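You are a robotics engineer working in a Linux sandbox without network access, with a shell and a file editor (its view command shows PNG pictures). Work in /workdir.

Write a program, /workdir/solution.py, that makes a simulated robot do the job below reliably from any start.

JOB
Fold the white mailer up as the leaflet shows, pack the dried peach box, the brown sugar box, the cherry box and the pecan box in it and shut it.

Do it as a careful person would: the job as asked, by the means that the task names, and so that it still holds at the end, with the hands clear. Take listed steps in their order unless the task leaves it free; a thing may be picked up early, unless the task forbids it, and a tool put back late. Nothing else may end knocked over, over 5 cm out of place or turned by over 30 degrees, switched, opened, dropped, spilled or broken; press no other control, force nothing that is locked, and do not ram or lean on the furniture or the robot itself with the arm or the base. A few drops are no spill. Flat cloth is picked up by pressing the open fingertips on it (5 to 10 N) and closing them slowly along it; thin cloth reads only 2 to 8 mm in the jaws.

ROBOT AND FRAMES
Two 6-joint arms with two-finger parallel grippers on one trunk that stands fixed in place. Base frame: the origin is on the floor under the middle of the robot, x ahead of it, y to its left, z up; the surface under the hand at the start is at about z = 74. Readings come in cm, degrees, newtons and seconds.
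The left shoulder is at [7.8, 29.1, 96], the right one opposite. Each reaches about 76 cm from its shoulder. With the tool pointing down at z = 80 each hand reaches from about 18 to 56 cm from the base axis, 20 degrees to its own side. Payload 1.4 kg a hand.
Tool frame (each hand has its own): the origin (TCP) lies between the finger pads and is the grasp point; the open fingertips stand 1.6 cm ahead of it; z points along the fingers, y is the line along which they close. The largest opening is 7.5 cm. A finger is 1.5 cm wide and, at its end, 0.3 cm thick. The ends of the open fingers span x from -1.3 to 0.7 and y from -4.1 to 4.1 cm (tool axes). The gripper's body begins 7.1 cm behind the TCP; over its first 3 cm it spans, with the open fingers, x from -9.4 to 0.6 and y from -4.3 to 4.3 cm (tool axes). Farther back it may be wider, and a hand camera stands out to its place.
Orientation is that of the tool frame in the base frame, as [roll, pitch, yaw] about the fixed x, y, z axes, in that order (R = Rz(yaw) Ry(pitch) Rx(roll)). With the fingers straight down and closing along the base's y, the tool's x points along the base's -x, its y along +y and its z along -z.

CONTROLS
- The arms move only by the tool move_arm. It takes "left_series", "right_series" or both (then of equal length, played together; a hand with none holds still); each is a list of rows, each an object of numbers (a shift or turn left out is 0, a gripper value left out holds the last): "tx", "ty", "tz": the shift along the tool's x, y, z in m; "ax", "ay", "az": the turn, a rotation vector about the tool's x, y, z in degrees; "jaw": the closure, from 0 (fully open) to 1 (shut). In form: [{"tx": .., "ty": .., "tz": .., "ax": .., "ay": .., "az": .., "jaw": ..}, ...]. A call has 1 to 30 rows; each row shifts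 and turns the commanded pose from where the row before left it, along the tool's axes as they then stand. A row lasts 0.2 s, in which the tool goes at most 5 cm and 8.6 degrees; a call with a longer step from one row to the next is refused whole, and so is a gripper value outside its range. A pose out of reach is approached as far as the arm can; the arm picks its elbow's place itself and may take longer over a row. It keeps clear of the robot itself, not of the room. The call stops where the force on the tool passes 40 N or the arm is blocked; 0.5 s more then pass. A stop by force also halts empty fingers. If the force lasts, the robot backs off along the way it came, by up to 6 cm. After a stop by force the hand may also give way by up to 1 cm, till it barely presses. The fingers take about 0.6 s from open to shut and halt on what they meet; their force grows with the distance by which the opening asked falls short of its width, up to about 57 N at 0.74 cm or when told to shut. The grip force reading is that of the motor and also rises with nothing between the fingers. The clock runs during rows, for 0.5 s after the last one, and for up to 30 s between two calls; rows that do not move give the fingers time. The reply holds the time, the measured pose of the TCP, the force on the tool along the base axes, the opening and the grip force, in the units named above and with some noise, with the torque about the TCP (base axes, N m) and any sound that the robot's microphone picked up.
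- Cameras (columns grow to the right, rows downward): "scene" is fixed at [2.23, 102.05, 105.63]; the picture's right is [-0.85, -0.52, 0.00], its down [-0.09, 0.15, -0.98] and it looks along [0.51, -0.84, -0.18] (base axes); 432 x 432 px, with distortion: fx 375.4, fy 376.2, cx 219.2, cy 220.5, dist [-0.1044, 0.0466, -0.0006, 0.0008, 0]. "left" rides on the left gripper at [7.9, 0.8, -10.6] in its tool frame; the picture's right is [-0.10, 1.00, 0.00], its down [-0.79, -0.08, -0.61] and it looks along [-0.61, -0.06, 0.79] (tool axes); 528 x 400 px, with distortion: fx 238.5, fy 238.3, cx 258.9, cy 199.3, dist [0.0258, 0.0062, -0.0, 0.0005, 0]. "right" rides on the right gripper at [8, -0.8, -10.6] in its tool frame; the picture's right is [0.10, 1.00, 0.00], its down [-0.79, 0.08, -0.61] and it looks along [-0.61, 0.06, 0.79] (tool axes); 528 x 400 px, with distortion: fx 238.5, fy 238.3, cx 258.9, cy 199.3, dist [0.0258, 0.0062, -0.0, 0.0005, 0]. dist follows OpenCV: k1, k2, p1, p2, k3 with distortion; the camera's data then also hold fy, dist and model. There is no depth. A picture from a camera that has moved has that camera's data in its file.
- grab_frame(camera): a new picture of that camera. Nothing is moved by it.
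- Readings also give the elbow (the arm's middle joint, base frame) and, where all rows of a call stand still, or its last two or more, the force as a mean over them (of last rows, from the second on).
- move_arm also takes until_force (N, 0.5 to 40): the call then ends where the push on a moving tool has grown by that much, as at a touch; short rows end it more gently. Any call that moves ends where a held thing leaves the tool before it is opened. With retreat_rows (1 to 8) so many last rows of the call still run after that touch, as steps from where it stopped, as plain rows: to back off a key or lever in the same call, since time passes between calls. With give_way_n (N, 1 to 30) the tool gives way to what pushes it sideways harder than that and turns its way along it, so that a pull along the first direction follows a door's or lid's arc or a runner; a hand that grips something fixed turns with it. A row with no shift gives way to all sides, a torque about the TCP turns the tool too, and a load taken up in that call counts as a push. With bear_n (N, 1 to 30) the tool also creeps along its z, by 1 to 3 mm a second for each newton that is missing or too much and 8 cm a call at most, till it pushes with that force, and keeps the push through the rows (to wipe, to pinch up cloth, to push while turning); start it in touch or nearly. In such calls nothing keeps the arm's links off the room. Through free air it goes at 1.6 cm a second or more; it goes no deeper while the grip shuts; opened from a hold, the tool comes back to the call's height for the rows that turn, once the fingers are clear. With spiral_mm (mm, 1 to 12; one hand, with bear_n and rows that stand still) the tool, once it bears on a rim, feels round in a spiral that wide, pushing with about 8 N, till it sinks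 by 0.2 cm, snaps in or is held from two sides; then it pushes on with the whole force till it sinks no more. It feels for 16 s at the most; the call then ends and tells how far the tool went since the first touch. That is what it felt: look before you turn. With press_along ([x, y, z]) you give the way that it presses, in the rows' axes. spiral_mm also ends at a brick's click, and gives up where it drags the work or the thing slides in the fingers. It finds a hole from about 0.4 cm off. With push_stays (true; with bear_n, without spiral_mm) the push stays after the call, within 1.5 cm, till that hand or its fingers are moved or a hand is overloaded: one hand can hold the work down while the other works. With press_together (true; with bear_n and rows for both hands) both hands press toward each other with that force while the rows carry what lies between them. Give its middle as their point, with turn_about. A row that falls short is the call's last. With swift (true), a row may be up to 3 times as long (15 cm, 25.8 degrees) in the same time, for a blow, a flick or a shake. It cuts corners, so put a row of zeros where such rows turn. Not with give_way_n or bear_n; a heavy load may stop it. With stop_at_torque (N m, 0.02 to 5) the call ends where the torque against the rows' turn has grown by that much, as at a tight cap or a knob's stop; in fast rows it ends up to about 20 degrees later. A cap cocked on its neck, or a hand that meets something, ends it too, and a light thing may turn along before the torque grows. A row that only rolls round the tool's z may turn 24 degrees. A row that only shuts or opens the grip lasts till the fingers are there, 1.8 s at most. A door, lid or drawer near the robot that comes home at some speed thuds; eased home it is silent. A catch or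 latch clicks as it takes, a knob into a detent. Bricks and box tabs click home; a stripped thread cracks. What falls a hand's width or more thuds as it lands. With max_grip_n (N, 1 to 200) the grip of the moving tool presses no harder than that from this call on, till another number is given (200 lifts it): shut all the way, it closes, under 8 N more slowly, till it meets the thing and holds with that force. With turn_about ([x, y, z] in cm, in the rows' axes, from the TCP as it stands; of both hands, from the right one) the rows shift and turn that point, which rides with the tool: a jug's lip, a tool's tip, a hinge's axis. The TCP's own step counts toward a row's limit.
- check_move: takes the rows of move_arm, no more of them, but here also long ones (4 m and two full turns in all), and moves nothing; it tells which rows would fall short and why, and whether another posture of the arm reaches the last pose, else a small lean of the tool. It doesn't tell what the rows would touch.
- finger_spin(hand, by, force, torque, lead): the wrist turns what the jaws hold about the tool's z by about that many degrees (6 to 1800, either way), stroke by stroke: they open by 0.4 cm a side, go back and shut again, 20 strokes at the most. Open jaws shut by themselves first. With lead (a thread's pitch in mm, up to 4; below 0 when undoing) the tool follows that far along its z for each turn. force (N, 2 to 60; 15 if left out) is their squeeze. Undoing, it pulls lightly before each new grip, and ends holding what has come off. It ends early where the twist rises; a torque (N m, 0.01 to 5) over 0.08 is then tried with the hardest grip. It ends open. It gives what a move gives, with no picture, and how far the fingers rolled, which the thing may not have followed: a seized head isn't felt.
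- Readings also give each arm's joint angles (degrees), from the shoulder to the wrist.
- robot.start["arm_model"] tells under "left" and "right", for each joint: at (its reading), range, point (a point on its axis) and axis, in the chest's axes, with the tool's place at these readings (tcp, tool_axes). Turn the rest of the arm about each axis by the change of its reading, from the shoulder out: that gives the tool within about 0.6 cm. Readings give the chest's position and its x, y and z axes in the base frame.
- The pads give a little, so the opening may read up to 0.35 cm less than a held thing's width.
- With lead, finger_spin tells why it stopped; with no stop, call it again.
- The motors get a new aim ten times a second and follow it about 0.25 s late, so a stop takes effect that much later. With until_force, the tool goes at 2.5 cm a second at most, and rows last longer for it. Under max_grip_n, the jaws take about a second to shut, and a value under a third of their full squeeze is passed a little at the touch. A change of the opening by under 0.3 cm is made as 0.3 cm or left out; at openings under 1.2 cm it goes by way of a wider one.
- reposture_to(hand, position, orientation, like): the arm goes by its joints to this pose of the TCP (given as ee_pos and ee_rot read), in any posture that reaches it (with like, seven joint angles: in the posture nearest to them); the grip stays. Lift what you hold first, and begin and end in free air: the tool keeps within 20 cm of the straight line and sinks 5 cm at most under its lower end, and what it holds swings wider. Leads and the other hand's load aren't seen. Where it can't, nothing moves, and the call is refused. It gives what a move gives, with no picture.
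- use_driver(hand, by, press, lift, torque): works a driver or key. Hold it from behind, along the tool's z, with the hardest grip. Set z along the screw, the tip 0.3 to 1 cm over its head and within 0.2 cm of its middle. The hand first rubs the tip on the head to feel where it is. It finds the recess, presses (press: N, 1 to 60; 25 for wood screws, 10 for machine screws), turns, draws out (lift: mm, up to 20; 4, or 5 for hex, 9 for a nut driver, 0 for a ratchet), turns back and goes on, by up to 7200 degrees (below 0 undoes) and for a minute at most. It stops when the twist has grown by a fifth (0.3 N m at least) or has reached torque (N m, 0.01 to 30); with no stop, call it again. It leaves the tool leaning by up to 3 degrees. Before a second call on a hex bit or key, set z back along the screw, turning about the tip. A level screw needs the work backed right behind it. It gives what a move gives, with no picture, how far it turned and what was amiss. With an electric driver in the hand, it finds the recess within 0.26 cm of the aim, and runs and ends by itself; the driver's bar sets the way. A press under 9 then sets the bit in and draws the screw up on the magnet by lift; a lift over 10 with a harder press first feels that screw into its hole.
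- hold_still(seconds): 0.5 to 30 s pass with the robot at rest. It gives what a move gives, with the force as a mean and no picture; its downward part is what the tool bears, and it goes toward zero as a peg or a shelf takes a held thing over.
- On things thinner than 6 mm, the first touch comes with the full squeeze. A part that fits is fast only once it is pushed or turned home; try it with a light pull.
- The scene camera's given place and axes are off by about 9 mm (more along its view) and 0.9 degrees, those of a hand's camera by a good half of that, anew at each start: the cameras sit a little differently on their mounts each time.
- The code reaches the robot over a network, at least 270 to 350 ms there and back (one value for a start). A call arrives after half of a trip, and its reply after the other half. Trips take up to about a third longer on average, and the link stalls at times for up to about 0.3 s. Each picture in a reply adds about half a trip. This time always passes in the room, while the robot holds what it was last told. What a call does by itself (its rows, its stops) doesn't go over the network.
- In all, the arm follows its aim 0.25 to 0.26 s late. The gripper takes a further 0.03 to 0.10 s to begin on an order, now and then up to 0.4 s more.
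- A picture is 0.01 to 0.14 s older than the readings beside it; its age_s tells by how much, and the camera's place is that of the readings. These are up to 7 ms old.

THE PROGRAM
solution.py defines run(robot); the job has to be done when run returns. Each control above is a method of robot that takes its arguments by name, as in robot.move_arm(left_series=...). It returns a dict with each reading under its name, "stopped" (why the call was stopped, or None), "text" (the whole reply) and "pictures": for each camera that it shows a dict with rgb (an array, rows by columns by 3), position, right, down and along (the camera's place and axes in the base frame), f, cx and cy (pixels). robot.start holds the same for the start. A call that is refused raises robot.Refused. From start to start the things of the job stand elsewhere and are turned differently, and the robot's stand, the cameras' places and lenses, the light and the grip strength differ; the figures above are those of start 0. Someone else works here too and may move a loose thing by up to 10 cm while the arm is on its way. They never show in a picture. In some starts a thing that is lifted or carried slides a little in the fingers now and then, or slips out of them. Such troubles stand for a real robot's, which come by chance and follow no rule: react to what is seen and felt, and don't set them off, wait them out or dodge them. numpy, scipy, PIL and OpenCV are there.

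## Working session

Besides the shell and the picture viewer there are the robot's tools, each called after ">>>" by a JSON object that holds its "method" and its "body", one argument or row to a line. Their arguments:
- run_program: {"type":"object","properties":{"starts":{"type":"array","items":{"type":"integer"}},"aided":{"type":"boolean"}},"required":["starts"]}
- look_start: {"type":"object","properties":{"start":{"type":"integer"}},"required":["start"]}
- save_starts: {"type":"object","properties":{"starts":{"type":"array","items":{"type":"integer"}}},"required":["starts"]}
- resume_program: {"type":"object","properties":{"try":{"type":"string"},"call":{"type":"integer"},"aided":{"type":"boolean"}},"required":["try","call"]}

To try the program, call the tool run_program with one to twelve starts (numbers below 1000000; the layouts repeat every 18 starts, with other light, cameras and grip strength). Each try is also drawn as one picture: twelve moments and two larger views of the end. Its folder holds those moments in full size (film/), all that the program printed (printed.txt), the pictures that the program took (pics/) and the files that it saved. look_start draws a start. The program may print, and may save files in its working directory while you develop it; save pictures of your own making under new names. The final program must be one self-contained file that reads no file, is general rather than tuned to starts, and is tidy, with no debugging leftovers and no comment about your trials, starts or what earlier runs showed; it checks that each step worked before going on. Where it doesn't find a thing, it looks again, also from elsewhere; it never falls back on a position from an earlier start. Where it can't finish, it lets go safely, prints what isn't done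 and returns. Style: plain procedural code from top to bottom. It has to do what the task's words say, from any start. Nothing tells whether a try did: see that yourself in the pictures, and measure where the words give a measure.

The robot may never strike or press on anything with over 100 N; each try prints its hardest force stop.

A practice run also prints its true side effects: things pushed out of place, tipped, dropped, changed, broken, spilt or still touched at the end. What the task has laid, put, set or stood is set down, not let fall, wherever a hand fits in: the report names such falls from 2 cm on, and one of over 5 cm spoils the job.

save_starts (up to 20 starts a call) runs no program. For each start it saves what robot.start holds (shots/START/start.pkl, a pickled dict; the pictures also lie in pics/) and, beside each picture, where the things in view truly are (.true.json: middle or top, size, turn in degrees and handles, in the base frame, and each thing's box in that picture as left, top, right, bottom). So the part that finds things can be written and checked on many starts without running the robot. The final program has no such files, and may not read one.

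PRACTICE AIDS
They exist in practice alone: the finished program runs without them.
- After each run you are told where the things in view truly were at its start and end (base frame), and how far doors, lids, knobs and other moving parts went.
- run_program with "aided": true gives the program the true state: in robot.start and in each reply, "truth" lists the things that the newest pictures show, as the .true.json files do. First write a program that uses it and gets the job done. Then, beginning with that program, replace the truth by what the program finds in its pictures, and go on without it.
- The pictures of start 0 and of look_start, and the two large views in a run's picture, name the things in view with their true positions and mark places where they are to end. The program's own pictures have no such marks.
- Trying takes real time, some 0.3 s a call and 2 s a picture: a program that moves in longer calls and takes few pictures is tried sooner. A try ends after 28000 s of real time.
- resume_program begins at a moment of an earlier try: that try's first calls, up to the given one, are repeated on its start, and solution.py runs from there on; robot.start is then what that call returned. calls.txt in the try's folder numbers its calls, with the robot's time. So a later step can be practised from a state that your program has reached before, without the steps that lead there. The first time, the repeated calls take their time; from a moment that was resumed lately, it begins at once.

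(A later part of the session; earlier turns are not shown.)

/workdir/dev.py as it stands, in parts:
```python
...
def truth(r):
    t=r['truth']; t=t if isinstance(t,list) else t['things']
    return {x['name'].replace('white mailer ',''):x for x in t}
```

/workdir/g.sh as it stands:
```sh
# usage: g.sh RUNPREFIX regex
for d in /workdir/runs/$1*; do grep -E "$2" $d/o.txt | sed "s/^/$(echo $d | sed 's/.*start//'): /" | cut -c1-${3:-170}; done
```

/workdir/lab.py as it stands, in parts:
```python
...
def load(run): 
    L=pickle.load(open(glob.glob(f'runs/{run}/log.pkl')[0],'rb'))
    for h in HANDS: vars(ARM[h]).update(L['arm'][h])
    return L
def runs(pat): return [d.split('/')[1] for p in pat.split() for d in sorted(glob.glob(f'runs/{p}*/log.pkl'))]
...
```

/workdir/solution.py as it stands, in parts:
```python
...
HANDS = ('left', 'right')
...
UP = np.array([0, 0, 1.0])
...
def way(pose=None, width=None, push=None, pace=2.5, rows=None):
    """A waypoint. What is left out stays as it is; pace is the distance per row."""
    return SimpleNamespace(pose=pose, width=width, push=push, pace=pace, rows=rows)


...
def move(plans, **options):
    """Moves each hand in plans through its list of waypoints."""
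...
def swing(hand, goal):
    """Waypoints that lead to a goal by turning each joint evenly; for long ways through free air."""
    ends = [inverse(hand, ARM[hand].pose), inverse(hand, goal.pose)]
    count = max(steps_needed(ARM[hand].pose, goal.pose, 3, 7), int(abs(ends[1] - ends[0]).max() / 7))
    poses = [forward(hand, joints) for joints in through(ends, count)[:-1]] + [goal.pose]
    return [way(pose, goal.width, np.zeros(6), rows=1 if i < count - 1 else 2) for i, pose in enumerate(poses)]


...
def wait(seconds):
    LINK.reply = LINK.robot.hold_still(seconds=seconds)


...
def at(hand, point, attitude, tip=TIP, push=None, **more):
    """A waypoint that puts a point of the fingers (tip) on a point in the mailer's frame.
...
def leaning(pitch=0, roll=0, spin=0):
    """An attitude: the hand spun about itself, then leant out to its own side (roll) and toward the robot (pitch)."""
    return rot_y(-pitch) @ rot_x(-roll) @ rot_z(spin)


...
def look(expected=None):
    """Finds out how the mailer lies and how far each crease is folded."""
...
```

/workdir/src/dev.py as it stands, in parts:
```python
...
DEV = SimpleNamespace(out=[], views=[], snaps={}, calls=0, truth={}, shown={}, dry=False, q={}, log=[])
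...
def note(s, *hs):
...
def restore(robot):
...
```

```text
truly, at the start (base frame, cm): white mailer middle [32.7, 3.9, 74.1], turned -121.0 degrees; dried peach box middle [41.7, 36.2, 75.2], turned 7.0 degrees; white mailer inside top [33.0, 3.7, 74.3], turned -121.0 degrees; brown sugar box middle [65.2, -26.3, 75.2], turned 140.0 degrees; cherry box middle [58.5, 17.9, 75.0], turned 167.0 degrees; pecan box middle [48.6, -32.9, 75.0], turned 155.0 degrees; white mailer left front ear middle [30.7, 19.4, 74.1], turned to -0.0 degrees (shut 90.0, open 0.0); white mailer front wall middle [24.3, 8.9, 74.1], turned to 0.0 degrees (shut 90.0, open 0.0); white mailer left outer wall middle [39.6, 15.4, 74.1], turned to 0.0 degrees (shut 90.0, open 0.0); white mailer left wall top middle [41.6, 18.9, 74.1], turned to 0.0 degrees (shut 90.0, open 0.0); white mailer left inner wall middle [43.7, 22.2, 74.1], turned to 0.0 degrees (shut 90.0, open 0.0); white mailer left back ear middle [47.3, 9.4, 74.1], turned to 0.0 degrees (shut 90.0, open 0.0); white mailer back wall middle [41.1, -1.2, 74.1], turned to -0.0 degrees (shut 90.0, open 0.0); white mailer right front ear middle [18.1, -1.7, 74.1], turned to -0.0 degrees (shut 90.0, open 0.0); white mailer right outer wall middle [25.7, -7.7, 74.1], turned to -0.0 degrees (shut 90.0, open 0.0); white mailer right back ear middle [34.7, -11.6, 74.1], turned to 0.0 degrees (shut 90.0, open 0.0)
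truly, at the end (base frame, cm): white mailer left wall top middle [42.0, 9.1, 81.5], turned to 83.4 degrees (shut 90.0, open 0.0); white mailer right wall top middle [38.6, -9.6, 81.5], turned to 80.6 degrees (shut 90.0, open 0.0); white mailer left lid wing middle [42.0, 8.3, 78.5], turned to 89.2 degrees (shut 90.0, open 0.0); white mailer right lid wing middle [38.9, -8.9, 78.5], turned to 89.2 degrees (shut 90.0, open 0.0); white mailer left outer wall middle [42.1, 9.4, 77.8], turned to 89.7 degrees (shut 90.0, open 0.0); white mailer left inner wall middle [42.0, 8.7, 77.9], turned to 96.0 degrees (shut 90.0, open 0.0); white mailer right outer wall middle [38.5, -9.9, 77.8], turned to 89.7 degrees (shut 90.0, open 0.0); white mailer right inner wall middle [38.6, -9.2, 78.0], turned to 98.8 degrees (shut 90.0, open 0.0); white mailer lid middle [40.4, -0.3, 81.2], turned to 91.5 degrees (shut 90.0, open 0.0); white mailer front wall middle [34.2, 0.9, 77.8], turned to 89.6 degrees (shut 90.0, open 0.0); white mailer back wall middle [46.3, -1.4, 77.8], turned to 90.7 degrees (shut 90.0, open 0.0); mailer leaflet middle [70.5, 44.9, 87.3], turned -90.0 degrees
truly, parts that move: white mailer left front ear turns from 90 (shut) to 0 (open) degrees: -0 at the start, -77.3 to 162.9 on the way, 89.6 at the end; white mailer front wall turns from 90 (shut) to 0 (open) degrees: 0 at the start, 0 to 161.1 on the way, 89.6 at the end; white mailer left outer wall turns from 90 (shut) to 0 (open) degrees: 0 at the start, 0 to 90.4 on the way, 89.7 at the end; white mailer left wall top turns from 90 (shut) to 0 (open) degrees: 0 at the start, 0 to 97.9 on the way, 83.4 at the end; white mailer left inner wall turns from 90 (shut) to 0 (open) degrees: 0 at the start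, 0 to 106.6 on the way, 96 at the end; white mailer left back ear turns from 90 (shut) to 0 (open) degrees: 0 at the start, -78.9 to 164.7 on the way, 89.6 at the end; white mailer back wall turns from 90 (shut) to 0 (open) degrees: -0 at the start, -0 to 162.1 on the way, 90.7 at the end; white mailer right front ear turns from 90 (shut) to 0 (open) degrees: -0 at the start, -77.3 to 166.9 on the way, 89.6 at the end
The mailer is folded, packed and shut.

start 19: the program ran to its end; ended at 1217 s after 823 calls; force stops 0; side effects: none; picture: runs/088_start19/film.png
truly, at the start (base frame, cm): white mailer middle [33.1, -0.4, 74.1], turned -111.0 degrees; dried peach box middle [51.2, 32.7, 75.2], turned -70.0 degrees; white mailer inside top [33.5, -0.5, 74.3], turned -111.0 degrees; brown sugar box middle [29.3, -29.9, 75.2], turned 107.0 degrees; cherry box middle [31.5, 33.0, 75.0], turned -136.0 degrees; pecan box middle [46.8, -31.0, 75.0], turned 48.0 degrees; white mailer left front ear middle [28.5, 14.6, 74.1], turned to -0.0 degrees (shut 90.0, open 0.0); white mailer left outer wall middle [38.0, 12.3, 74.1], turned to 0.0 degrees (shut 90.0, open 0.0); white mailer left wall top middle [39.4, 16.0, 74.1], turned to 0.0 degrees (shut 90.0, open 0.0); white mailer right outer wall middle [28.3, -13.0, 74.1], turned to -0.0 degrees (shut 90.0, open 0.0); white mailer front wall middle [24.0, 3.1, 74.1], turned to 0.0 degrees (shut 90.0, open 0.0); white mailer right front ear middle [19.7, -8.4, 74.1], turned to -0.0 degrees (shut 90.0, open 0.0); white mailer right wall top middle [26.9, -16.7, 74.1], turned to 0.0 degrees (shut 90.0, open 0.0); white mailer left inner wall middle [40.8, 19.7, 74.1], turned to 0.0 degrees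 (shut 90.0, open 0.0); white mailer right inner wall middle [25.5, -20.4, 74.1], turned to 0.0 degrees (shut 90.0, open 0.0); white mailer left back ear middle [46.6, 7.7, 74.1], turned to 0.0 degrees (shut 90.0, open 0.0)
truly, at the end (base frame, cm): white mailer left wall top middle [44.1, 8.5, 81.5], turned to 81.0 degrees (shut 90.0, open 0.0); white mailer right wall top middle [40.5, -10.2, 81.5], turned to 80.2 degrees (shut 90.0, open 0.0); white mailer left lid wing middle [44.1, 7.7, 78.5], turned to 89.2 degrees (shut 90.0, open 0.0); white mailer right lid wing middle [40.8, -9.5, 78.5], turned to 89.2 degrees (shut 90.0, open 0.0); white mailer left outer wall middle [44.1, 8.8, 77.8], turned to 89.7 degrees (shut 90.0, open 0.0); white mailer left inner wall middle [44.0, 8.1, 78.0], turned to 98.3 degrees (shut 90.0, open 0.0); white mailer right outer wall middle [40.4, -10.5, 77.8], turned to 89.7 degrees (shut 90.0, open 0.0); white mailer right inner wall middle [40.5, -9.8, 78.0], turned to 99.1 degrees (shut 90.0, open 0.0); white mailer lid middle [42.3, -0.9, 81.2], turned to 91.5 degrees (shut 90.0, open 0.0); white mailer tuck flap middle [36.5, 0.3, 77.7], turned to 88.1 degrees (shut 90.0, open 0.0); white mailer front wall middle [36.2, 0.3, 77.8], turned to 89.6 degrees (shut 90.0, open 0.0); white mailer back wall middle [48.3, -2.0, 77.8], turned to 90.7 degrees (shut 90.0, open 0.0); mailer leaflet middle [70.8, 35.6, 87.3], turned -89.0 degrees
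truly, parts that move: white mailer left front ear turns from 90 (shut) to 0 (open) degrees: -0 at the start, -77 to 166.8 on the way, 89.6 at the end; white mailer left outer wall turns from 90 (shut) to 0 (open) degrees: 0 at the start, 0 to 90.7 on the way, 89.7 at the end; white mailer left wall top turns from 90 (shut) to 0 (open) degrees: 0 at the start, 0 to 97.8 on the way, 81 at the end; white mailer right outer wall turns from 90 (shut) to 0 (open) degrees: -0 at the start, -0.1 to 90.3 on the way, 89.7 at the end; white mailer front wall turns from 90 (shut) to 0 (open) degrees: 0 at the start, 0 to 161 on the way, 89.6 at the end; white mailer right front ear turns from 90 (shut) to 0 (open) degrees: -0 at the start, -77 to 166.7 on the way, 89.6 at the end; white mailer right wall top turns from 90 (shut) to 0 (open) degrees: 0 at the start, 0 to 99.7 on the way, 80.2 at the end; white mailer left inner wall turns from 90 (shut) to 0 (open) degrees: 0 at the start, 0 to 110.7 on the way, 98.3 at the end
While trying to pack the brown sugar box: the brown sugar box is not in the hand
The mailer is folded, packed and shut.

start 20: the program ran to its end; ended at 1158 s after 756 calls; force stops 0; side effects: none; picture: runs/088_start20/film.png
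truly, at the start (base frame, cm): white mailer middle [39.0, 1.5, 74.1], turned -98.0 degrees; dried peach box middle [56.1, 38.4, 75.2], turned -106.0 degrees; white mailer inside top [39.4, 1.4, 74.3], turned -98.0 degrees; brown sugar box middle [49.1, -33.3, 75.2], turned 78.0 degrees; cherry box middle [35.1, 34.0, 75.0], turned 117.0 degrees; pecan box middle [29.1, -28.4, 75.0], turned 1.0 degrees; white mailer left inner wall middle [42.0, 22.7, 74.1], turned to 0.0 degrees (shut 90.0, open 0.0); white mailer left wall top middle [41.4, 18.8, 74.1], turned to 0.0 degrees (shut 90.0, open 0.0); white mailer left outer wall middle [40.9, 14.9, 74.1], turned to 0.0 degrees (shut 90.0, open 0.0); white mailer left front ear middle [31.1, 15.0, 74.1], turned to -0.0 degrees (shut 90.0, open 0.0); white mailer right front ear middle [27.8, -9.3, 74.1], turned to -0.0 degrees (shut 90.0, open 0.0); white mailer left back ear middle [50.3, 12.3, 74.1], turned to 0.0 degrees (shut 90.0, open 0.0); white mailer right outer wall middle [37.2, -11.9, 74.1], turned to -0.0 degrees (shut 90.0, open 0.0); white mailer right wall top middle [36.7, -15.8, 74.1], turned to 0.0 degrees (shut 90.0, open 0.0); white mailer front wall middle [29.4, 2.8, 74.1], turned to 0.0 degrees (shut 90.0, open 0.0); white mailer right inner wall middle [36.1, -19.7, 74.1], turned to 0.0 degrees (shut 90.0, open 0.0)
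truly, at the end (base frame, cm): white mailer left wall top middle [41.4, 9.5, 81.5], turned to 82.0 degrees (shut 90.0, open 0.0); white mailer right wall top middle [39.3, -9.4, 81.5], turned to 80.7 degrees (shut 90.0, open 0.0); white mailer left lid wing middle [41.5, 8.7, 78.5], turned to 89.2 degrees (shut 90.0, open 0.0); white mailer left outer wall middle [41.4, 9.8, 77.8], turned to 89.7 degrees (shut 90.0, open 0.0); white mailer left inner wall middle [41.4, 9.1, 77.9], turned to 97.4 degrees (shut 90.0, open 0.0); white mailer right lid wing middle [39.5, -8.7, 78.5], turned to 89.2 degrees (shut 90.0, open 0.0); white mailer right outer wall middle [39.3, -9.8, 77.8], turned to 89.7 degrees (shut 90.0, open 0.0); white mailer right inner wall middle [39.3, -9.1, 78.0], turned to 98.6 degrees (shut 90.0, open 0.0); white mailer lid middle [40.4, 0.0, 81.2], turned to 91.5 degrees (shut 90.0, open 0.0); white mailer back wall middle [46.4, -0.7, 77.8], turned to 90.7 degrees (shut 90.0, open 0.0); white mailer front wall middle [34.2, 0.7, 77.8], turned to 89.6 degrees (shut 90.0, open 0.0); mailer leaflet middle [73.3, 32.4, 87.3], turned -88.0 degrees
truly, parts that move: white mailer left inner wall turns from 90 (shut) to 0 (open) degrees: 0 at the start, 0 to 109.8 on the way, 97.4 at the end; white mailer left wall top turns from 90 (shut) to 0 (open) degrees: 0 at the start, 0 to 97.5 on the way, 82 at the end; white mailer left outer wall turns from 90 (shut) to 0 (open) degrees: 0 at the start, 0 to 90.5 on the way, 89.7 at the end; white mailer left front ear turns from 90 (shut) to 0 (open) degrees: -0 at the start, -76.2 to 162.7 on the way, 89.6 at the end; white mailer right front ear turns from 90 (shut) to 0 (open) degrees: -0 at the start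, -76.1 to 168.1 on the way, 89.6 at the end; white mailer left back ear turns from 90 (shut) to 0 (open) degrees: 0 at the start, -78.9 to 163.3 on the way, 89.6 at the end; white mailer right outer wall turns from 90 (shut) to 0 (open) degrees: -0 at the start, -0.1 to 90.3 on the way, 89.7 at the end; white mailer right wall top turns from 90 (shut) to 0 (open) degrees: 0 at the start, 0 to 99.8 on the way, 80.7 at the end
The mailer is folded, packed and shut.

start 22: the program ran to its end; ended at 1275 s after 832 calls; force stops 0; side effects: none; picture: runs/088_start22/film.png
truly, at the start (base frame, cm): white mailer middle [35.0, 4.6, 74.1], turned -104.0 degrees; dried peach box middle [52.9, 28.7, 75.2], turned 97.0 degrees; white mailer inside top [35.4, 4.5, 74.3], turned -104.0 degrees; brown sugar box middle [48.5, -17.5, 75.2], turned -8.0 degrees; cherry box middle [50.8, 41.7, 75.0], turned 81.0 degrees; pecan box middle [63.8, -20.7, 75.0], turned 120.0 degrees; white mailer left front ear middle [28.6, 18.8, 74.1], turned to -0.0 degrees (shut 90.0, open 0.0); white mailer left outer wall middle [38.3, 17.6, 74.2], turned to 0.0 degrees (shut 90.0, open 0.0); white mailer front wall middle [25.5, 6.9, 74.1], turned to 0.0 degrees (shut 90.0, open 0.0); white mailer left wall top middle [39.3, 21.5, 74.2], turned to 0.0 degrees (shut 90.0, open 0.0); white mailer left inner wall middle [40.2, 25.3, 74.2], turned to 0.0 degrees (shut 90.0, open 0.0); white mailer left back ear middle [47.4, 14.1, 74.2], turned to 0.0 degrees (shut 90.0, open 0.0); white mailer back wall middle [44.5, 2.2, 74.2], turned to 0.0 degrees (shut 90.0, open 0.0); white mailer right front ear middle [22.6, -5.0, 74.2], turned to 0.0 degrees (shut 90.0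, open 0.0); white mailer right outer wall middle [31.7, -8.5, 74.2], turned to 0.0 degrees (shut 90.0, open 0.0); white mailer right inner wall middle [29.7, -16.2, 74.2], turned to 0.0 degrees (shut 90.0, open 0.0)
truly, at the end (base frame, cm): white mailer left wall top middle [40.1, 9.7, 81.5], turned to 81.7 degrees (shut 90.0, open 0.0); white mailer right wall top middle [39.2, -9.3, 81.5], turned to 81.1 degrees (shut 90.0, open 0.0); white mailer left lid wing middle [40.2, 8.9, 78.5], turned to 89.2 degrees (shut 90.0, open 0.0); white mailer right lid wing middle [39.4, -8.5, 78.5], turned to 89.2 degrees (shut 90.0, open 0.0); white mailer left outer wall middle [40.1, 10.0, 77.8], turned to 89.7 degrees (shut 90.0, open 0.0); white mailer left inner wall middle [40.0, 9.3, 78.0], turned to 97.7 degrees (shut 90.0, open 0.0); white mailer right outer wall middle [39.1, -9.6, 77.8], turned to 89.7 degrees (shut 90.0, open 0.0); white mailer right inner wall middle [39.2, -8.9, 78.0], turned to 98.2 degrees (shut 90.0, open 0.0); white mailer lid middle [39.7, 0.2, 81.2], turned to 91.5 degrees (shut 90.0, open 0.0); white mailer back wall middle [45.7, -0.1, 77.8], turned to 90.7 degrees (shut 90.0, open 0.0); white mailer front wall middle [33.4, 0.5, 77.8], turned to 89.6 degrees (shut 90.0, open 0.0)
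truly, parts that move: white mailer left front ear turns from 90 (shut) to 0 (open) degrees: -0 at the start, -75.4 to 163.6 on the way, 89.6 at the end; white mailer left outer wall turns from 90 (shut) to 0 (open) degrees: 0 at the start, 0 to 90.5 on the way, 89.7 at the end; white mailer front wall turns from 90 (shut) to 0 (open) degrees: 0 at the start, 0 to 160.5 on the way, 89.6 at the end; white mailer left wall top turns from 90 (shut) to 0 (open) degrees: 0 at the start, -0.6 to 96.1 on the way, 81.7 at the end; white mailer left inner wall turns from 90 (shut) to 0 (open) degrees: 0 at the start, -0.6 to 109.4 on the way, 97.7 at the end; white mailer left back ear turns from 90 (shut) to 0 (open) degrees: 0 at the start, -78.9 to 162.4 on the way, 89.6 at the end; white mailer back wall turns from 90 (shut) to 0 (open) degrees: 0 at the start, 0 to 161.9 on the way, 90.7 at the end; white mailer right front ear turns from 90 (shut) to 0 (open) degrees: 0 at the start, -75 to 165.4 on the way, 89.6 at the end
While trying to lock the left wall: the side panel does not come up
While trying to lock the left wall: the side panel does not come up
The mailer is folded, packed and shut.

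start 23: the program ran to its end; ended at 1134 s after 740 calls; force stops 0; side effects: none; picture: runs/088_start23/film.png
truly, at the start (base frame, cm): white mailer middle [39.6, -4.9, 74.1], turned -103.0 degrees; dried peach box middle [57.0, 34.0, 75.2], turned 83.0 degrees; white mailer inside top [40.0, -5.0, 74.3], turned -103.0 degrees; brown sugar box middle [52.3, -26.9, 75.2], turned 175.0 degrees; cherry box middle [50.6, 23.7, 75.0], turned 6.0 degrees; pecan box middle [33.8, -37.4, 75.0], turned -101.0 degrees; white mailer left front ear middle [32.9, 9.2, 74.1], turned to -0.0 degrees (shut 90.0, open 0.0); white mailer right front ear middle [27.5, -14.7, 74.1], turned to -0.0 degrees (shut 90.0, open 0.0); white mailer left outer wall middle [42.6, 8.3, 74.1], turned to 0.0 degrees (shut 90.0, open 0.0); white mailer left wall top middle [43.5, 12.2, 74.1], turned to 0.0 degrees (shut 90.0, open 0.0); white mailer left inner wall middle [44.4, 16.0, 74.1], turned to 0.0 degrees (shut 90.0, open 0.0); white mailer front wall middle [30.1, -2.7, 74.1], turned to 0.0 degrees (shut 90.0, open 0.0); white mailer right outer wall middle [36.6, -18.1, 74.1], turned to -0.0 degrees (shut 90.0, open 0.0); white mailer right wall top middle [35.7, -21.9, 74.1], turned to 0.0 degrees (shut 90.0, open 0.0); white mailer right inner wall middle [34.9, -25.8, 74.1], turned to 0.0 degrees (shut 90.0, open 0.0); white mailer left back ear middle [51.8, 4.9, 74.1], turned to 0.0 degrees (shut 90.0, open 0.0)
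truly, at the end (base frame, cm): white mailer left wall top middle [41.8, 9.1, 81.5], turned to 81.7 degrees (shut 90.0, open 0.0); white mailer right wall top middle [39.9, -9.8, 81.5], turned to 80.5 degrees (shut 90.0, open 0.0); white mailer left lid wing middle [41.9, 8.3, 78.5], turned to 89.2 degrees (shut 90.0, open 0.0); white mailer right lid wing middle [40.2, -9.1, 78.5], turned to 89.2 degrees (shut 90.0, open 0.0); white mailer left outer wall middle [41.8, 9.5, 77.8], turned to 89.7 degrees (shut 90.0, open 0.0); white mailer left inner wall middle [41.8, 8.7, 78.0], turned to 97.7 degrees (shut 90.0, open 0.0); white mailer right outer wall middle [39.9, -10.1, 77.8], turned to 89.7 degrees (shut 90.0, open 0.0); white mailer right inner wall middle [40.0, -9.4, 78.0], turned to 98.8 degrees (shut 90.0, open 0.0); white mailer lid middle [40.9, -0.4, 81.2], turned to 91.5 degrees (shut 90.0, open 0.0); white mailer back wall middle [46.9, -0.9, 77.8], turned to 90.7 degrees (shut 90.0, open 0.0); white mailer front wall middle [34.7, 0.3, 77.8], turned to 89.6 degrees (shut 90.0, open 0.0); mailer leaflet middle [76.5, 31.9, 87.3], turned -89.0 degrees
truly, parts that move: white mailer left front ear turns from 90 (shut) to 0 (open) degrees: -0 at the start, -76.9 to 163.6 on the way, 89.6 at the end; white mailer right front ear turns from 90 (shut) to 0 (open) degrees: -0 at the start, -76.9 to 164.4 on the way, 89.6 at the end; white mailer left outer wall turns from 90 (shut) to 0 (open) degrees: 0 at the start, 0 to 90.5 on the way, 89.7 at the end; white mailer left wall top turns from 90 (shut) to 0 (open) degrees: 0 at the start, 0 to 95.9 on the way, 81.7 at the end; white mailer left inner wall turns from 90 (shut) to 0 (open) degrees: 0 at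 the start, 0 to 108.6 on the way, 97.7 at the end; white mailer front wall turns from 90 (shut) to 0 (open) degrees: 0 at the start, 0 to 161 on the way, 89.6 at the end; white mailer right outer wall turns from 90 (shut) to 0 (open) degrees: -0 at the start, -0.9 to 90.3 on the way, 89.7 at the end; white mailer right wall top turns from 90 (shut) to 0 (open) degrees: 0 at the start, 0 to 99.8 on the way, 80.5 at the end
The mailer is folded, packed and shut.

start 24: the program ran to its end; ended at 1133 s after 758 calls; force stops 0; side effects: none; picture: runs/088_start24/film.png
truly, at the start (base frame, cm): white mailer middle [34.9, 3.4, 74.1], turned -72.0 degrees; dried peach box middle [46.0, 46.1, 75.2], turned 73.0 degrees; white mailer inside top [35.3, 3.6, 74.3], turned -72.0 degrees; brown sugar box middle [49.0, -23.8, 75.2], turned -106.0 degrees; cherry box middle [35.4, 35.2, 75.0], turned -123.0 degrees; pecan box middle [68.8, -11.2, 75.0], turned -26.0 degrees; white mailer left wall top middle [29.6, 20.1, 74.1], turned to 0.0 degrees (shut 90.0, open 0.0); white mailer left outer wall middle [30.8, 16.3, 74.1], turned to 0.0 degrees (shut 90.0, open 0.0); white mailer left back ear middle [40.4, 18.1, 74.1], turned to 0.0 degrees (shut 90.0, open 0.0); white mailer left inner wall middle [28.3, 23.8, 74.1], turned to 0.0 degrees (shut 90.0, open 0.0); white mailer left front ear middle [21.9, 12.2, 74.1], turned to -0.0 degrees (shut 90.0, open 0.0); white mailer left lid wing middle [49.9, 20.3, 74.1], turned to 0.0 degrees (shut 90.0, open 0.0); white mailer back wall middle [44.3, 6.5, 74.1], turned to -0.0 degrees (shut 90.0, open 0.0); white mailer front wall middle [25.6, 0.5, 74.1], turned to 0.0 degrees (shut 90.0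, open 0.0); white mailer lid middle [53.4, 9.4, 74.1], turned to -0.0 degrees (shut 90.0, open 0.0); white mailer right back ear middle [47.9, -5.3, 74.1], turned to 0.0 degrees (shut 90.0, open 0.0)
truly, at the end (base frame, cm): white mailer left wall top middle [40.2, 9.0, 81.5], turned to 82.9 degrees (shut 90.0, open 0.0); white mailer right wall top middle [38.4, -9.9, 81.5], turned to 80.3 degrees (shut 90.0, open 0.0); white mailer left lid wing middle [40.3, 8.2, 78.5], turned to 89.2 degrees (shut 90.0, open 0.0); white mailer right lid wing middle [38.7, -9.2, 78.5], turned to 89.2 degrees (shut 90.0, open 0.0); white mailer left outer wall middle [40.3, 9.4, 77.8], turned to 89.7 degrees (shut 90.0, open 0.0); white mailer left inner wall middle [40.2, 8.6, 77.9], turned to 96.5 degrees (shut 90.0, open 0.0); white mailer right outer wall middle [38.4, -10.3, 77.8], turned to 89.7 degrees (shut 90.0, open 0.0); white mailer right inner wall middle [38.5, -9.6, 78.0], turned to 99.0 degrees (shut 90.0, open 0.0); white mailer lid middle [39.4, -0.5, 81.2], turned to 91.5 degrees (shut 90.0, open 0.0); white mailer back wall middle [45.4, -1.0, 77.8], turned to 90.7 degrees (shut 90.0, open 0.0); white mailer front wall middle [33.2, 0.1, 77.8], turned to 89.5 degrees (shut 90.0, open 0.0)
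truly, parts that move: white mailer left wall top turns from 90 (shut) to 0 (open) degrees: 0 at the start, 0 to 97.7 on the way, 82.9 at the end; white mailer left outer wall turns from 90 (shut) to 0 (open) degrees: 0 at the start, 0 to 90.5 on the way, 89.7 at the end; white mailer left back ear turns from 90 (shut) to 0 (open) degrees: 0 at the start, -78.9 to 160.3 on the way, 89.6 at the end; white mailer left inner wall turns from 90 (shut) to 0 (open) degrees: 0 at the start, 0 to 109.2 on the way, 96.5 at the end; white mailer left front ear turns from 90 (shut) to 0 (open) degrees: -0 at the start, -75.8 to 165.9 on the way, 89.6 at the end; white mailer left lid wing turns from 90 (shut) to 0 (open) degrees: 0 at the start, 0 to 90.5 on the way, 89.2 at the end; white mailer back wall turns from 90 (shut) to 0 (open) degrees: -0 at the start, -0 to 161.8 on the way, 90.7 at the end; white mailer front wall turns from 90 (shut) to 0 (open) degrees: 0 at the start, 0 to 160.7 on the way, 89.5 at the end
The mailer is folded, packed and shut.

start 25: the program ran to its end; ended at 1114 s after 744 calls; force stops 0; side effects: none; picture: runs/088_start25/film.png
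truly, at the start (base frame, cm): white mailer middle [29.0, -5.1, 74.1], turned -77.0 degrees; dried peach box middle [38.4, 25.6, 75.2], turned -87.0 degrees; white mailer inside top [29.4, -5.0, 74.3], turned -77.0 degrees; brown sugar box middle [38.9, -36.5, 75.2], turned 67.0 degrees; cherry box middle [55.5, 19.7, 75.0], turned -116.0 degrees; pecan box middle [53.0, -33.4, 75.0], turned 111.0 degrees; white mailer left back ear middle [35.7, 9.0, 74.1], turned to 0.0 degrees (shut 90.0, open 0.0); white mailer left outer wall middle [26.0, 8.1, 74.1], turned to 0.0 degrees (shut 90.0, open 0.0); white mailer left wall top middle [25.1, 11.9, 74.1], turned to 0.0 degrees (shut 90.0, open 0.0); white mailer left inner wall middle [24.3, 15.8, 74.1], turned to 0.0 degrees (shut 90.0, open 0.0); white mailer right wall top middle [32.8, -22.2, 74.1], turned to 0.0 degrees (shut 90.0, open 0.0); white mailer right inner wall middle [33.7, -26.0, 74.1], turned to 0.0 degrees (shut 90.0, open 0.0); white mailer right outer wall middle [32.0, -18.3, 74.1], turned to -0.0 degrees (shut 90.0, open 0.0); white mailer left lid wing middle [45.4, 10.3, 74.1], turned to 0.0 degrees (shut 90.0, open 0.0); white mailer left front ear middle [16.8, 4.7, 74.1], turned to -0.0 degrees (shut 90.0, open 0.0); white mailer back wall middle [38.6, -2.9, 74.1], turned to -0.0 degrees (shut 90.0, open 0.0)
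truly, at the end (base frame, cm): white mailer left wall top middle [39.7, 9.1, 81.5], turned to 83.3 degrees (shut 90.0, open 0.0); white mailer right wall top middle [38.1, -9.9, 81.5], turned to 80.8 degrees (shut 90.0, open 0.0); white mailer left lid wing middle [39.8, 8.3, 78.5], turned to 89.2 degrees (shut 90.0, open 0.0); white mailer right lid wing middle [38.3, -9.1, 78.5], turned to 89.2 degrees (shut 90.0, open 0.0); white mailer left outer wall middle [39.8, 9.4, 77.8], turned to 89.7 degrees (shut 90.0, open 0.0); white mailer left inner wall middle [39.7, 8.7, 77.9], turned to 96.1 degrees (shut 90.0, open 0.0); white mailer right outer wall middle [38.0, -10.2, 77.8], turned to 89.7 degrees (shut 90.0, open 0.0); white mailer right inner wall middle [38.1, -9.5, 78.0], turned to 98.6 degrees (shut 90.0, open 0.0); white mailer lid middle [39.0, -0.4, 81.2], turned to 91.5 degrees (shut 90.0, open 0.0); white mailer front wall middle [32.7, 0.2, 77.8], turned to 89.5 degrees (shut 90.0, open 0.0); white mailer back wall middle [45.0, -0.9, 77.8], turned to 90.7 degrees (shut 90.0, open 0.0); mailer leaflet middle [70.4, 24.9, 87.3], turned -90.0 degrees
truly, parts that move: white mailer left back ear turns from 90 (shut) to 0 (open) degrees: 0 at the start, -78.9 to 161.8 on the way, 89.6 at the end; white mailer left outer wall turns from 90 (shut) to 0 (open) degrees: 0 at the start, 0 to 90.5 on the way, 89.7 at the end; white mailer left wall top turns from 90 (shut) to 0 (open) degrees: 0 at the start, 0 to 98.7 on the way, 83.3 at the end; white mailer left inner wall turns from 90 (shut) to 0 (open) degrees: 0 at the start, 0 to 100.8 on the way, 96.1 at the end; white mailer right wall top turns from 90 (shut) to 0 (open) degrees: 0 at the start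, 0 to 99.7 on the way, 80.8 at the end; white mailer right inner wall turns from 90 (shut) to 0 (open) degrees: 0 at the start, 0 to 110.6 on the way, 98.6 at the end; white mailer right outer wall turns from 90 (shut) to 0 (open) degrees: -0 at the start, -0.2 to 90.4 on the way, 89.7 at the end; white mailer left lid wing turns from 90 (shut) to 0 (open) degrees: 0 at the start, 0 to 90.1 on the way, 89.2 at the end
The mailer is folded, packed and shut.

start 26: the program ran to its end; ended at 1153 s after 748 calls; force stops 0; side effects: none; picture: runs/088_start26/film.png
truly, at the start (base frame, cm): white mailer middle [32.7, 4.1, 74.1], turned -80.0 degrees; dried peach box middle [43.3, 41.8, 75.2], turned -15.0 degrees; white mailer inside top [33.1, 4.2, 74.3], turned -80.0 degrees; brown sugar box middle [66.2, -23.3, 75.2], turned -114.0 degrees; cherry box middle [50.4, 32.1, 75.0], turned 45.0 degrees; pecan box middle [53.8, -26.2, 75.0], turned 8.0 degrees; white mailer right outer wall middle [35.0, -9.2, 74.1], turned to -0.0 degrees (shut 90.0, open 0.0); white mailer right wall top middle [35.7, -13.1, 74.1], turned to 0.0 degrees (shut 90.0, open 0.0); white mailer right front ear middle [25.3, -9.6, 74.1], turned to -0.0 degrees (shut 90.0, open 0.0); white mailer right inner wall middle [36.4, -17.0, 74.1], turned to 0.0 degrees (shut 90.0, open 0.0); white mailer left wall top middle [29.6, 21.3, 74.1], turned to 0.0 degrees (shut 90.0, open 0.0); white mailer left outer wall middle [30.3, 17.4, 74.1], turned to 0.0 degrees (shut 90.0, open 0.0); white mailer left back ear middle [40.1, 17.9, 74.1], turned to 0.0 degrees (shut 90.0, open 0.0); white mailer left inner wall middle [28.9, 25.2, 74.1], turned to 0.0 degrees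 (shut 90.0, open 0.0); white mailer right back ear middle [44.3, -6.3, 74.1], turned to 0.0 degrees (shut 90.0, open 0.0); white mailer front wall middle [23.0, 2.4, 74.1], turned to 0.0 degrees (shut 90.0, open 0.0)
truly, at the end (base frame, cm): white mailer left wall top middle [40.3, 9.4, 81.5], turned to 82.7 degrees (shut 90.0, open 0.0); white mailer right wall top middle [38.7, -9.6, 81.5], turned to 80.8 degrees (shut 90.0, open 0.0); white mailer left lid wing middle [40.4, 8.6, 78.5], turned to 89.2 degrees (shut 90.0, open 0.0); white mailer left outer wall middle [40.4, 9.7, 77.8], turned to 89.7 degrees (shut 90.0, open 0.0); white mailer right lid wing middle [38.9, -8.8, 78.5], turned to 89.2 degrees (shut 90.0, open 0.0); white mailer left inner wall middle [40.3, 9.0, 77.9], turned to 96.7 degrees (shut 90.0, open 0.0); white mailer right outer wall middle [38.6, -9.9, 77.8], turned to 89.7 degrees (shut 90.0, open 0.0); white mailer right inner wall middle [38.7, -9.2, 78.0], turned to 98.6 degrees (shut 90.0, open 0.0); white mailer lid middle [39.6, -0.1, 81.2], turned to 91.5 degrees (shut 90.0, open 0.0); white mailer back wall middle [45.6, -0.6, 77.8], turned to 90.7 degrees (shut 90.0, open 0.0); white mailer tuck flap middle [33.6, 0.4, 77.7], turned to 88.1 degrees (shut 90.0, open 0.0); white mailer front wall middle [33.3, 0.5, 77.8], turned to 89.6 degrees (shut 90.0, open 0.0)
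truly, parts that move: white mailer right outer wall turns from 90 (shut) to 0 (open) degrees: -0 at the start, -0 to 90.3 on the way, 89.7 at the end; white mailer right wall top turns from 90 (shut) to 0 (open) degrees: 0 at the start, 0 to 80.8 on the way, 80.8 at the end; white mailer right front ear turns from 90 (shut) to 0 (open) degrees: -0 at the start, -75 to 165.2 on the way, 89.6 at the end; white mailer right inner wall turns from 90 (shut) to 0 (open) degrees: 0 at the start, 0 to 106.6 on the way, 98.6 at the end; white mailer left wall top turns from 90 (shut) to 0 (open) degrees: 0 at the start, 0 to 97.8 on the way, 82.7 at the end; white mailer left outer wall turns from 90 (shut) to 0 (open) degrees: 0 at the start, 0 to 90.5 on the way, 89.7 at the end; white mailer left back ear turns from 90 (shut) to 0 (open) degrees: 0 at the start, -78.9 to 161.9 on the way, 89.6 at the end; white mailer left inner wall turns from 90 (shut) to 0 (open) degrees: 0 at the start, 0 to 108 on the way, 96.7 at the end
The mailer is folded, packed and shut.

start 27: the program ran to its end; ended at 1150 s after 762 calls; force stops 0; side effects: none; picture: runs/088_start27/film.png
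truly, at the start (base frame, cm): white mailer middle [32.7, -8.9, 74.1], turned -96.0 degrees; dried peach box middle [49.9, 15.7, 75.2], turned -158.0 degrees; white mailer inside top [33.1, -9.0, 74.3], turned -96.0 degrees; brown sugar box middle [58.2, -31.2, 75.2], turned -18.0 degrees; cherry box middle [38.1, 25.1, 75.0], turned 136.0 degrees; pecan box middle [53.8, -42.3, 75.0], turned -35.0 degrees; white mailer left wall top middle [34.5, 8.5, 74.1], turned to 0.0 degrees (shut 90.0, open 0.0); white mailer left outer wall middle [34.1, 4.5, 74.1], turned to 0.0 degrees (shut 90.0, open 0.0); white mailer left inner wall middle [35.0, 12.4, 74.1], turned to 0.0 degrees (shut 90.0, open 0.0); white mailer right inner wall middle [30.5, -30.2, 74.1], turned to 0.0 degrees (shut 90.0, open 0.0); white mailer right wall top middle [30.9, -26.3, 74.1], turned to 0.0 degrees (shut 90.0, open 0.0); white mailer right back ear middle [41.1, -22.1, 74.1], turned to 0.0 degrees (shut 90.0, open 0.0); white mailer left front ear middle [24.4, 4.3, 74.1], turned to -0.0 degrees (shut 90.0, open 0.0); white mailer right outer wall middle [31.3, -22.3, 74.1], turned to -0.0 degrees (shut 90.0, open 0.0); white mailer left back ear middle [43.6, 2.3, 74.1], turned to 0.0 degrees (shut 90.0, open 0.0); white mailer right lid wing middle [50.9, -22.3, 74.1], turned to 0.0 degrees (shut 90.0, open 0.0)
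truly, at the end (base frame, cm): white mailer right wall top middle [38.2, -8.9, 81.5], turned to 80.5 degrees (shut 90.0, open 0.0); white mailer left wall top middle [40.7, 9.9, 81.5], turned to 81.7 degrees (shut 90.0, open 0.0); white mailer right lid wing middle [38.4, -8.2, 78.5], turned to 89.2 degrees (shut 90.0, open 0.0); white mailer left lid wing middle [40.7, 9.1, 78.5], turned to 89.2 degrees (shut 90.0, open 0.0); white mailer right outer wall middle [38.1, -9.3, 77.8], turned to 89.7 degrees (shut 90.0, open 0.0); white mailer right inner wall middle [38.2, -8.6, 78.0], turned to 98.8 degrees (shut 90.0, open 0.0); white mailer left outer wall middle [40.7, 10.3, 77.8], turned to 89.7 degrees (shut 90.0, open 0.0); white mailer left inner wall middle [40.6, 9.6, 78.0], turned to 97.7 degrees (shut 90.0, open 0.0); white mailer lid middle [39.5, 0.5, 81.2], turned to 91.5 degrees (shut 90.0, open 0.0); white mailer back wall middle [45.5, -0.3, 77.8], turned to 90.7 degrees (shut 90.0, open 0.0); white mailer front wall middle [33.3, 1.3, 77.8], turned to 89.6 degrees (shut 90.0, open 0.0); mailer leaflet middle [75.0, 25.0, 87.3], turned -89.0 degrees
truly, parts that move: white mailer left wall top turns from 90 (shut) to 0 (open) degrees: 0 at the start, 0 to 98.1 on the way, 81.7 at the end; white mailer left outer wall turns from 90 (shut) to 0 (open) degrees: 0 at the start, 0 to 90.5 on the way, 89.7 at the end; white mailer left inner wall turns from 90 (shut) to 0 (open) degrees: 0 at the start, 0 to 110.7 on the way, 97.7 at the end; white mailer right inner wall turns from 90 (shut) to 0 (open) degrees: 0 at the start, 0 to 112.3 on the way, 98.8 at the end; white mailer right wall top turns from 90 (shut) to 0 (open) degrees: 0 at the start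, 0 to 99.7 on the way, 80.5 at the end; white mailer right back ear turns from 90 (shut) to 0 (open) degrees: 0 at the start, -78.9 to 154.1 on the way, 89.6 at the end; white mailer left front ear turns from 90 (shut) to 0 (open) degrees: -0 at the start, -76.3 to 163.1 on the way, 89.6 at the end; white mailer right outer wall turns from 90 (shut) to 0 (open) degrees: -0 at the start, -0.5 to 90.3 on the way, 89.7 at the end
The mailer is folded, packed and shut.
```

```bash
cd /workdir; sh g.sh 088 'TROUBLE|LEAN|UNFIN|EXC|DONE|see |STOP [^l]' 200
```

```text
14: 690 DONE 
17: 708 DONE 
18: 752 DONE 
19: 531 TROUBLE the brown sugar box is not in the hand pack:1477>pick_up:902>carry:908 
19: 823 DONE 
20: 756 DONE 
22: 325 TROUBLE the side panel does not come up roll_side_wall:1427>require:807 
22: 371 TROUBLE the side panel does not come up roll_side_wall:1427>require:807 lO=1 lt=11 lI=5 
22: 832 DONE 
23: 740 DONE 
24: 758 DONE 
25: 744 DONE 
26: 748 DONE 
27: 762 DONE 
3: 736 DONE 
```

```bash
cd /workdir; cp -r src old/src_088; sed -n '1,60p' runs/088_start22/o.txt | grep -E 'cal|load|pried|TROUB|==|under' | cut -c1-150; echo; grep -E 'lt=' runs/088_start14/o.txt | cut -c1-150; echo; sh g.sh 088 'pried|load' | awk '{k=$1; sub(/^[0-9]+: [0-9]+ /,""); a[k]=a[k] " " $0} END{for(k in a) print k a[k]}' | sed 's/load //g; s/pried //g' | cut -c1-260
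```

```text
66 cal 100 0.4 tips 0.8 x 2.0 M(35.0 4.6 0.0 -13.9) 
160 == parked 
178 == drag_blank [look F+61] M(26.3 0.2 0.1 -0.6) 
188 load (20.0 15.0 0.0) 
190 pried (20.1 12.9 4.8)(0.1 -4.1 -2.2) lW=47 
241 == raise_back_wall B=88 L=-46 lbe=-45 lW=22 rbe=-45 
264 == raise_front_wall F=91 lfe=-40 rfe=-39 
305 == fold_ears L=-52 lfe=86 M(39.8 -1.2 0.0 -4.0) 
313 load (-0.4 24.9 -0.0) 
315 pried (-0.2 19.7 6.4)(-0.3 -0.1 -0.2) M(39.9 -1.5 0.0 -4.0) 
321 load (-0.5 24.6 -0.0) 
323 pried (-0.3 20.2 6.5)(0.2 -1.1 0.1) lt=8 lI=3 
325 TROUBLE the side panel does not come up roll_side_wall:1427>require:807 
351 == achieve 
359 load (-0.4 24.7 -0.0) 
361 pried (-0.0 20.6 6.3)(-0.5 -1.8 -0.9) lO=14 lt=29 lI=17 
367 load (-0.3 24.6 -0.0) lO=-0 lt=8 lI=3 
369 pried (-0.3 20.2 6.3)(-0.1 -1.1 -0.8) lO=16 lt=30 lI=17 
371 TROUBLE the side panel does not come up roll_side_wall:1427>require:807 lO=1 lt=11 lI=5 
397 == achieve B=86 
403 under l(0.4 23.4 0.3) e(-0.1 0.3 -0.1) F(1 -1 -1) 
447 == roll_side_wall F=88 
486 == fold_ears L=-49 rfe=88 
494 load (-0.4 24.9 -0.1) 
496 pried (-0.0 21.4 6.4)(0.4 3.3 -2.3) rO=7 rI=15 M(40.6 -0.6 0.0 -3.4) 
500 under rO=-0 rI=0 r(0.4 24.0 0.1) e(-0.1 0.9 -0.2) F(2 -4 -3) 
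546 == roll_side_wall lI=98 rt=80 
582 == pack 
618 == pack 
654 == pack 
690 == pack 

253 pried (-0.1 21.6 6.6)(-0.4 -3.6 -0.9) lt=19 lI=42 
257 under lt=4 lI=17 l(0.2 23.6 0.5) e(-0.2 0.5 0.1) F(1 -2 -1) 
267 up lO=90 lt=48 lI=48 l(-0.9 8.1 5.4) e(-0.6 -0.1 -0.3) F(0 -0 -2) w7.5 
279 roll163 lfe=93 lt=88 lI=76 l(-0.9 9.3 2.7) e(-0.5 0.1 -0.6) F(0 -3 2) w3.86 
281 STOP left lt=69 lI=107 
287 roll180 lt=72 l(-0.6 10.1 3.3) e(-0.3 0.0 0.1) F(0 -2 0) w2.16 
291 click lt=80 lI=100 l(-0.7 9.9 2.5) e(-0.3 0.1 -0.5) F(-1 -1 1) w1.6 heard: click, click
580 wings L=15 lt=93 lI=86 lW=88 rW=95 M(44.0 -0.7 0.4 4.0) l(-1.7 9.3 10.3) e(-0.3 0.7 -0.3) F(2 -1 3) w0.22 r(-1.7 8.5 10.3) e(-0.4 -0.1 -0.2) F(1 1

14: (20.1 15.8 0.2)  (20.3 13.5 5.1)(0.4 -5.2 -3.3) lW=48  (-0.4 25.4 0.0)  (-0.1 21.6 6.6)(-0.4 -3.6 -0.9) lt=19 lI=42  (-0.3 25.2 -0.1)  (-0.2 21.6 6.4)(0.2 3.4 -0.8) rI=37 
3: (20.2 15.1 0.1)  (20.2 13.2 4.7)(0.1 -4.4 -2.4) lW=46  (-0.2 25.0 0.1)  (-0.3 21.5 6.6)(-0.0 -3.5 -2.0) lt=37 lI=21  (-0.3 24.9 -0.1)  (-0.2 21.5 6.3)(-0.1 3.1 0.6) rO=6 rt=35 rI=14 M(40.9 -0.2 0.0 -1.1) 
20: (20.0 15.1 0.0)  (20.0 13.0 4.7)(0.3 -4.2 -2.7) lW=47  (-0.4 24.9 -0.0)  (-0.4 21.6 6.5)(0.3 -3.8 -3.0) lt=39 lI=18  (-0.7 24.9 -0.1)  (-0.4 21.5 6.2)(-0.2 2.9 1.2) rO=5 rt=35 rI=15 
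22: (20.0 15.0 0.0)  (20.1 12.9 4.8)(0.1 -4.1 -2.2) lW=47  (-0.4 24.9 -0.0)  (-0.2 19.7 6.4)(-0.3 -0.1 -0.2) M(39.9 -1.5 0.0 -4.0)  (-0.5 24.6 -0.0)  (-0.3 20.2 6.5)(0.2 -1.1 0.1) lt=8 lI=3  (-0.4 24.7 -0.0)  (-0.0 20.6 6.3)(-0.5 -1.8 -0.9) lO=14 lt=29 lI=17  
17: (20.1 15.2 0.1)  (20.1 13.1 4.8)(0.6 -4.6 -3.5) lW=47  (-0.5 25.0 0.1)  (-0.5 21.2 6.7)(0.8 -3.2 -3.3) lt=13  (-0.3 25.0 -0.1)  (-0.1 22.0 6.4)(-0.1 4.0 -0.8) rO=3 rt=34 rI=15 
23: (19.8 15.1 0.2)  (19.9 13.0 4.9)(0.6 -4.4 -2.5) lW=47  (-0.2 24.9 0.1)  (-0.2 21.6 6.5)(-0.2 -3.6 -1.8) lt=37 lI=19  (-0.4 24.8 0.0)  (-0.3 21.7 6.2)(-0.4 3.1 1.9) rO=4 rt=34 rI=15 M(41.2 -0.6 0.0 -3.4) 
18: (20.2 15.1 0.1)  (20.3 13.0 4.7)(-0.4 -4.1 -1.9) lW=46  (-0.1 25.0 0.1)  (0.0 21.7 6.5)(-0.2 -3.9 -2.4) lt=36 lI=19  (-0.6 24.9 -0.1)  (-0.2 21.6 6.5)(0.1 3.4 -0.4) rt=38 rI=15 
24: (19.9 15.1 0.1)  (20.0 13.2 4.7)(0.6 -4.7 -3.2) lW=45  (-0.5 25.0 0.1)  (-0.4 21.7 6.5)(0.1 -3.7 -2.1) lt=39 lI=18  (-0.5 24.9 -0.1)  (-0.2 21.3 6.4)(0.2 2.8 0.6) rO=3 rI=15 M(41.0 -0.3 0.0 -3.4) 
19: (20.0 15.0 0.1)  (20.1 13.1 4.6)(0.0 -4.2 -1.2) lW=45  (-0.2 24.9 0.1)  (-0.2 21.8 6.4)(-0.3 -3.8 -1.7) lt=38 lI=16  (-0.5 24.9 -0.1)  (-0.3 21.7 6.1)(-0.5 3.1 1.7) rO=5 rt=34 rI=15 M(40.8 -0.3 0.0 -1.7) 
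25: (20.2 15.3 0.1)  (20.3 13.0 5.0)(0.1 -4.4 -2.6) lW=49  (-0.4 25.1 0.0)  (-0.3 21.4 6.6)(0.4 -3.5 -2.4) lt=41 lI=18  (-0.5 24.9 -0.1)  (-0.3 21.1 6.5)(0.9 2.9 -2.5) rt=12 rI=3 
26: (20.0 15.0 0.1)  (20.1 13.0 4.7)(0.2 -4.1 -1.5) lW=46  (-0.5 24.9 0.0)  (-0.4 21.5 6.5)(0.0 -3.3 -1.3) lt=40 lI=18  (-0.4 24.9 -0.0)  (-0.3 21.6 6.2)(-0.1 2.9 1.7) rO=6 rI=15 
27: (19.8 15.1 0.1)  (19.9 13.0 4.8)(0.6 -4.2 -2.4) lW=48  (-0.6 24.9 0.0)  (-0.4 21.3 6.6)(0.1 -3.1 -1.0) lt=37 lI=22  (-0.4 24.9 0.0)  (-0.2 21.5 6.4)(-0.1 3.0 0.4) rO=6 rt=35 rI=15 
```

```bash
cd /workdir; export OMP_NUM_THREADS=1; cat > t10.py <<'E'
from lab import *
for run in runs('088'):
    L=pickle.load(open(f'runs/{run}/calls.pkl','rb')); T={}; o=[]
    for e in L['log']:
        T.update(e[3])
        if e[0] in L['snaps']:
            M=L['snaps'][e[0]][1]['MAILER']
            for h in HANDS:
                t=sum(T.get(f'{h} {k}',0) for k in ('outer','top','inner')); m=sum(M[f'{h} {k}'] for k in ('outer','top','inner'))
                if t<40 and M['front']>70: o.append(f'{m:.0f}'+(f'/{t:.0f}' if t>1 else ''))
    print(run,*o)
E
python3 t10.py; grep '==' runs/088_start18/o.txt | cut -c1-30 | tr '\n' ';'
cat > x1.py <<'E'
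def main(robot):
    restore(robot)
    def top(hand, z, **more): return at(hand, [-.8, 8.3, z], leaning(0, 22, 90), width=0, **more)
    move({h: swing(h, top(h, 12)) for h in HANDS})
    for f in (5, 10, 15):
        move({h: [top(h, 8.5), top(h, 7.4, push=-f * UP, rows=5), way(rows=3)] for h in HANDS})
        note(f'press {f}', *HANDS)
        move({h: [top(h, 7.4, push=0, rows=3), top(h, 10)] for h in HANDS})
        note('off')
    look()
    wait(30)
    note(str({k: DEV.truth[k] for k in DEV.truth if 'top' in k or 'inner' in k}))
E
cat src/[a-z]_*.py src/dev.py x1.py > solution.py
```

```text
088_start14 1 0 1 0 1 0
088_start17 0 -0 -0 0 -0 -0
088_start18 1 -0 0 -0 1 -0
088_start19 0 1 1 1 1 0
088_start20 0 1 0 0 1 -0
088_start22 0 1 1 1 11/11 1 17/17 1 1/1 0
088_start23 0 0 -0 1 1 0
088_start24 0 1 -0 1 1/1 0
088_start25 0 0 1 0 1 0
088_start26 0 1 0 1 1/1 0
088_start27 -0 1 0 1 1/1 0
088_start3 -0 2/2 -0 2/2 2/2 2/2
156 == parked ;174 == drag_blank [look F+55] ;237 == raise_back_wall B=89 L=;260 == raise_front_wall F=91 l;301 == fold_ears F=86 L=-53 lf;365 == roll_side_wall [look B+;404 == fold_ears L=-50 rfe=88 ;466 == roll_side_wall ;502 == pack [look lbe+9] ;538 == pack ;574 == pack [look lbe+19] ;610 == pack [look lfe+13 lbe+1;630 == shift_mailer [look lfe+;670 == fold_wings [look lfe+15;697 == crease_flap [look lfe+1;738 == tuck_flap [look lfe+15 ;752 == press_lid [look lfe+19 ;
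```

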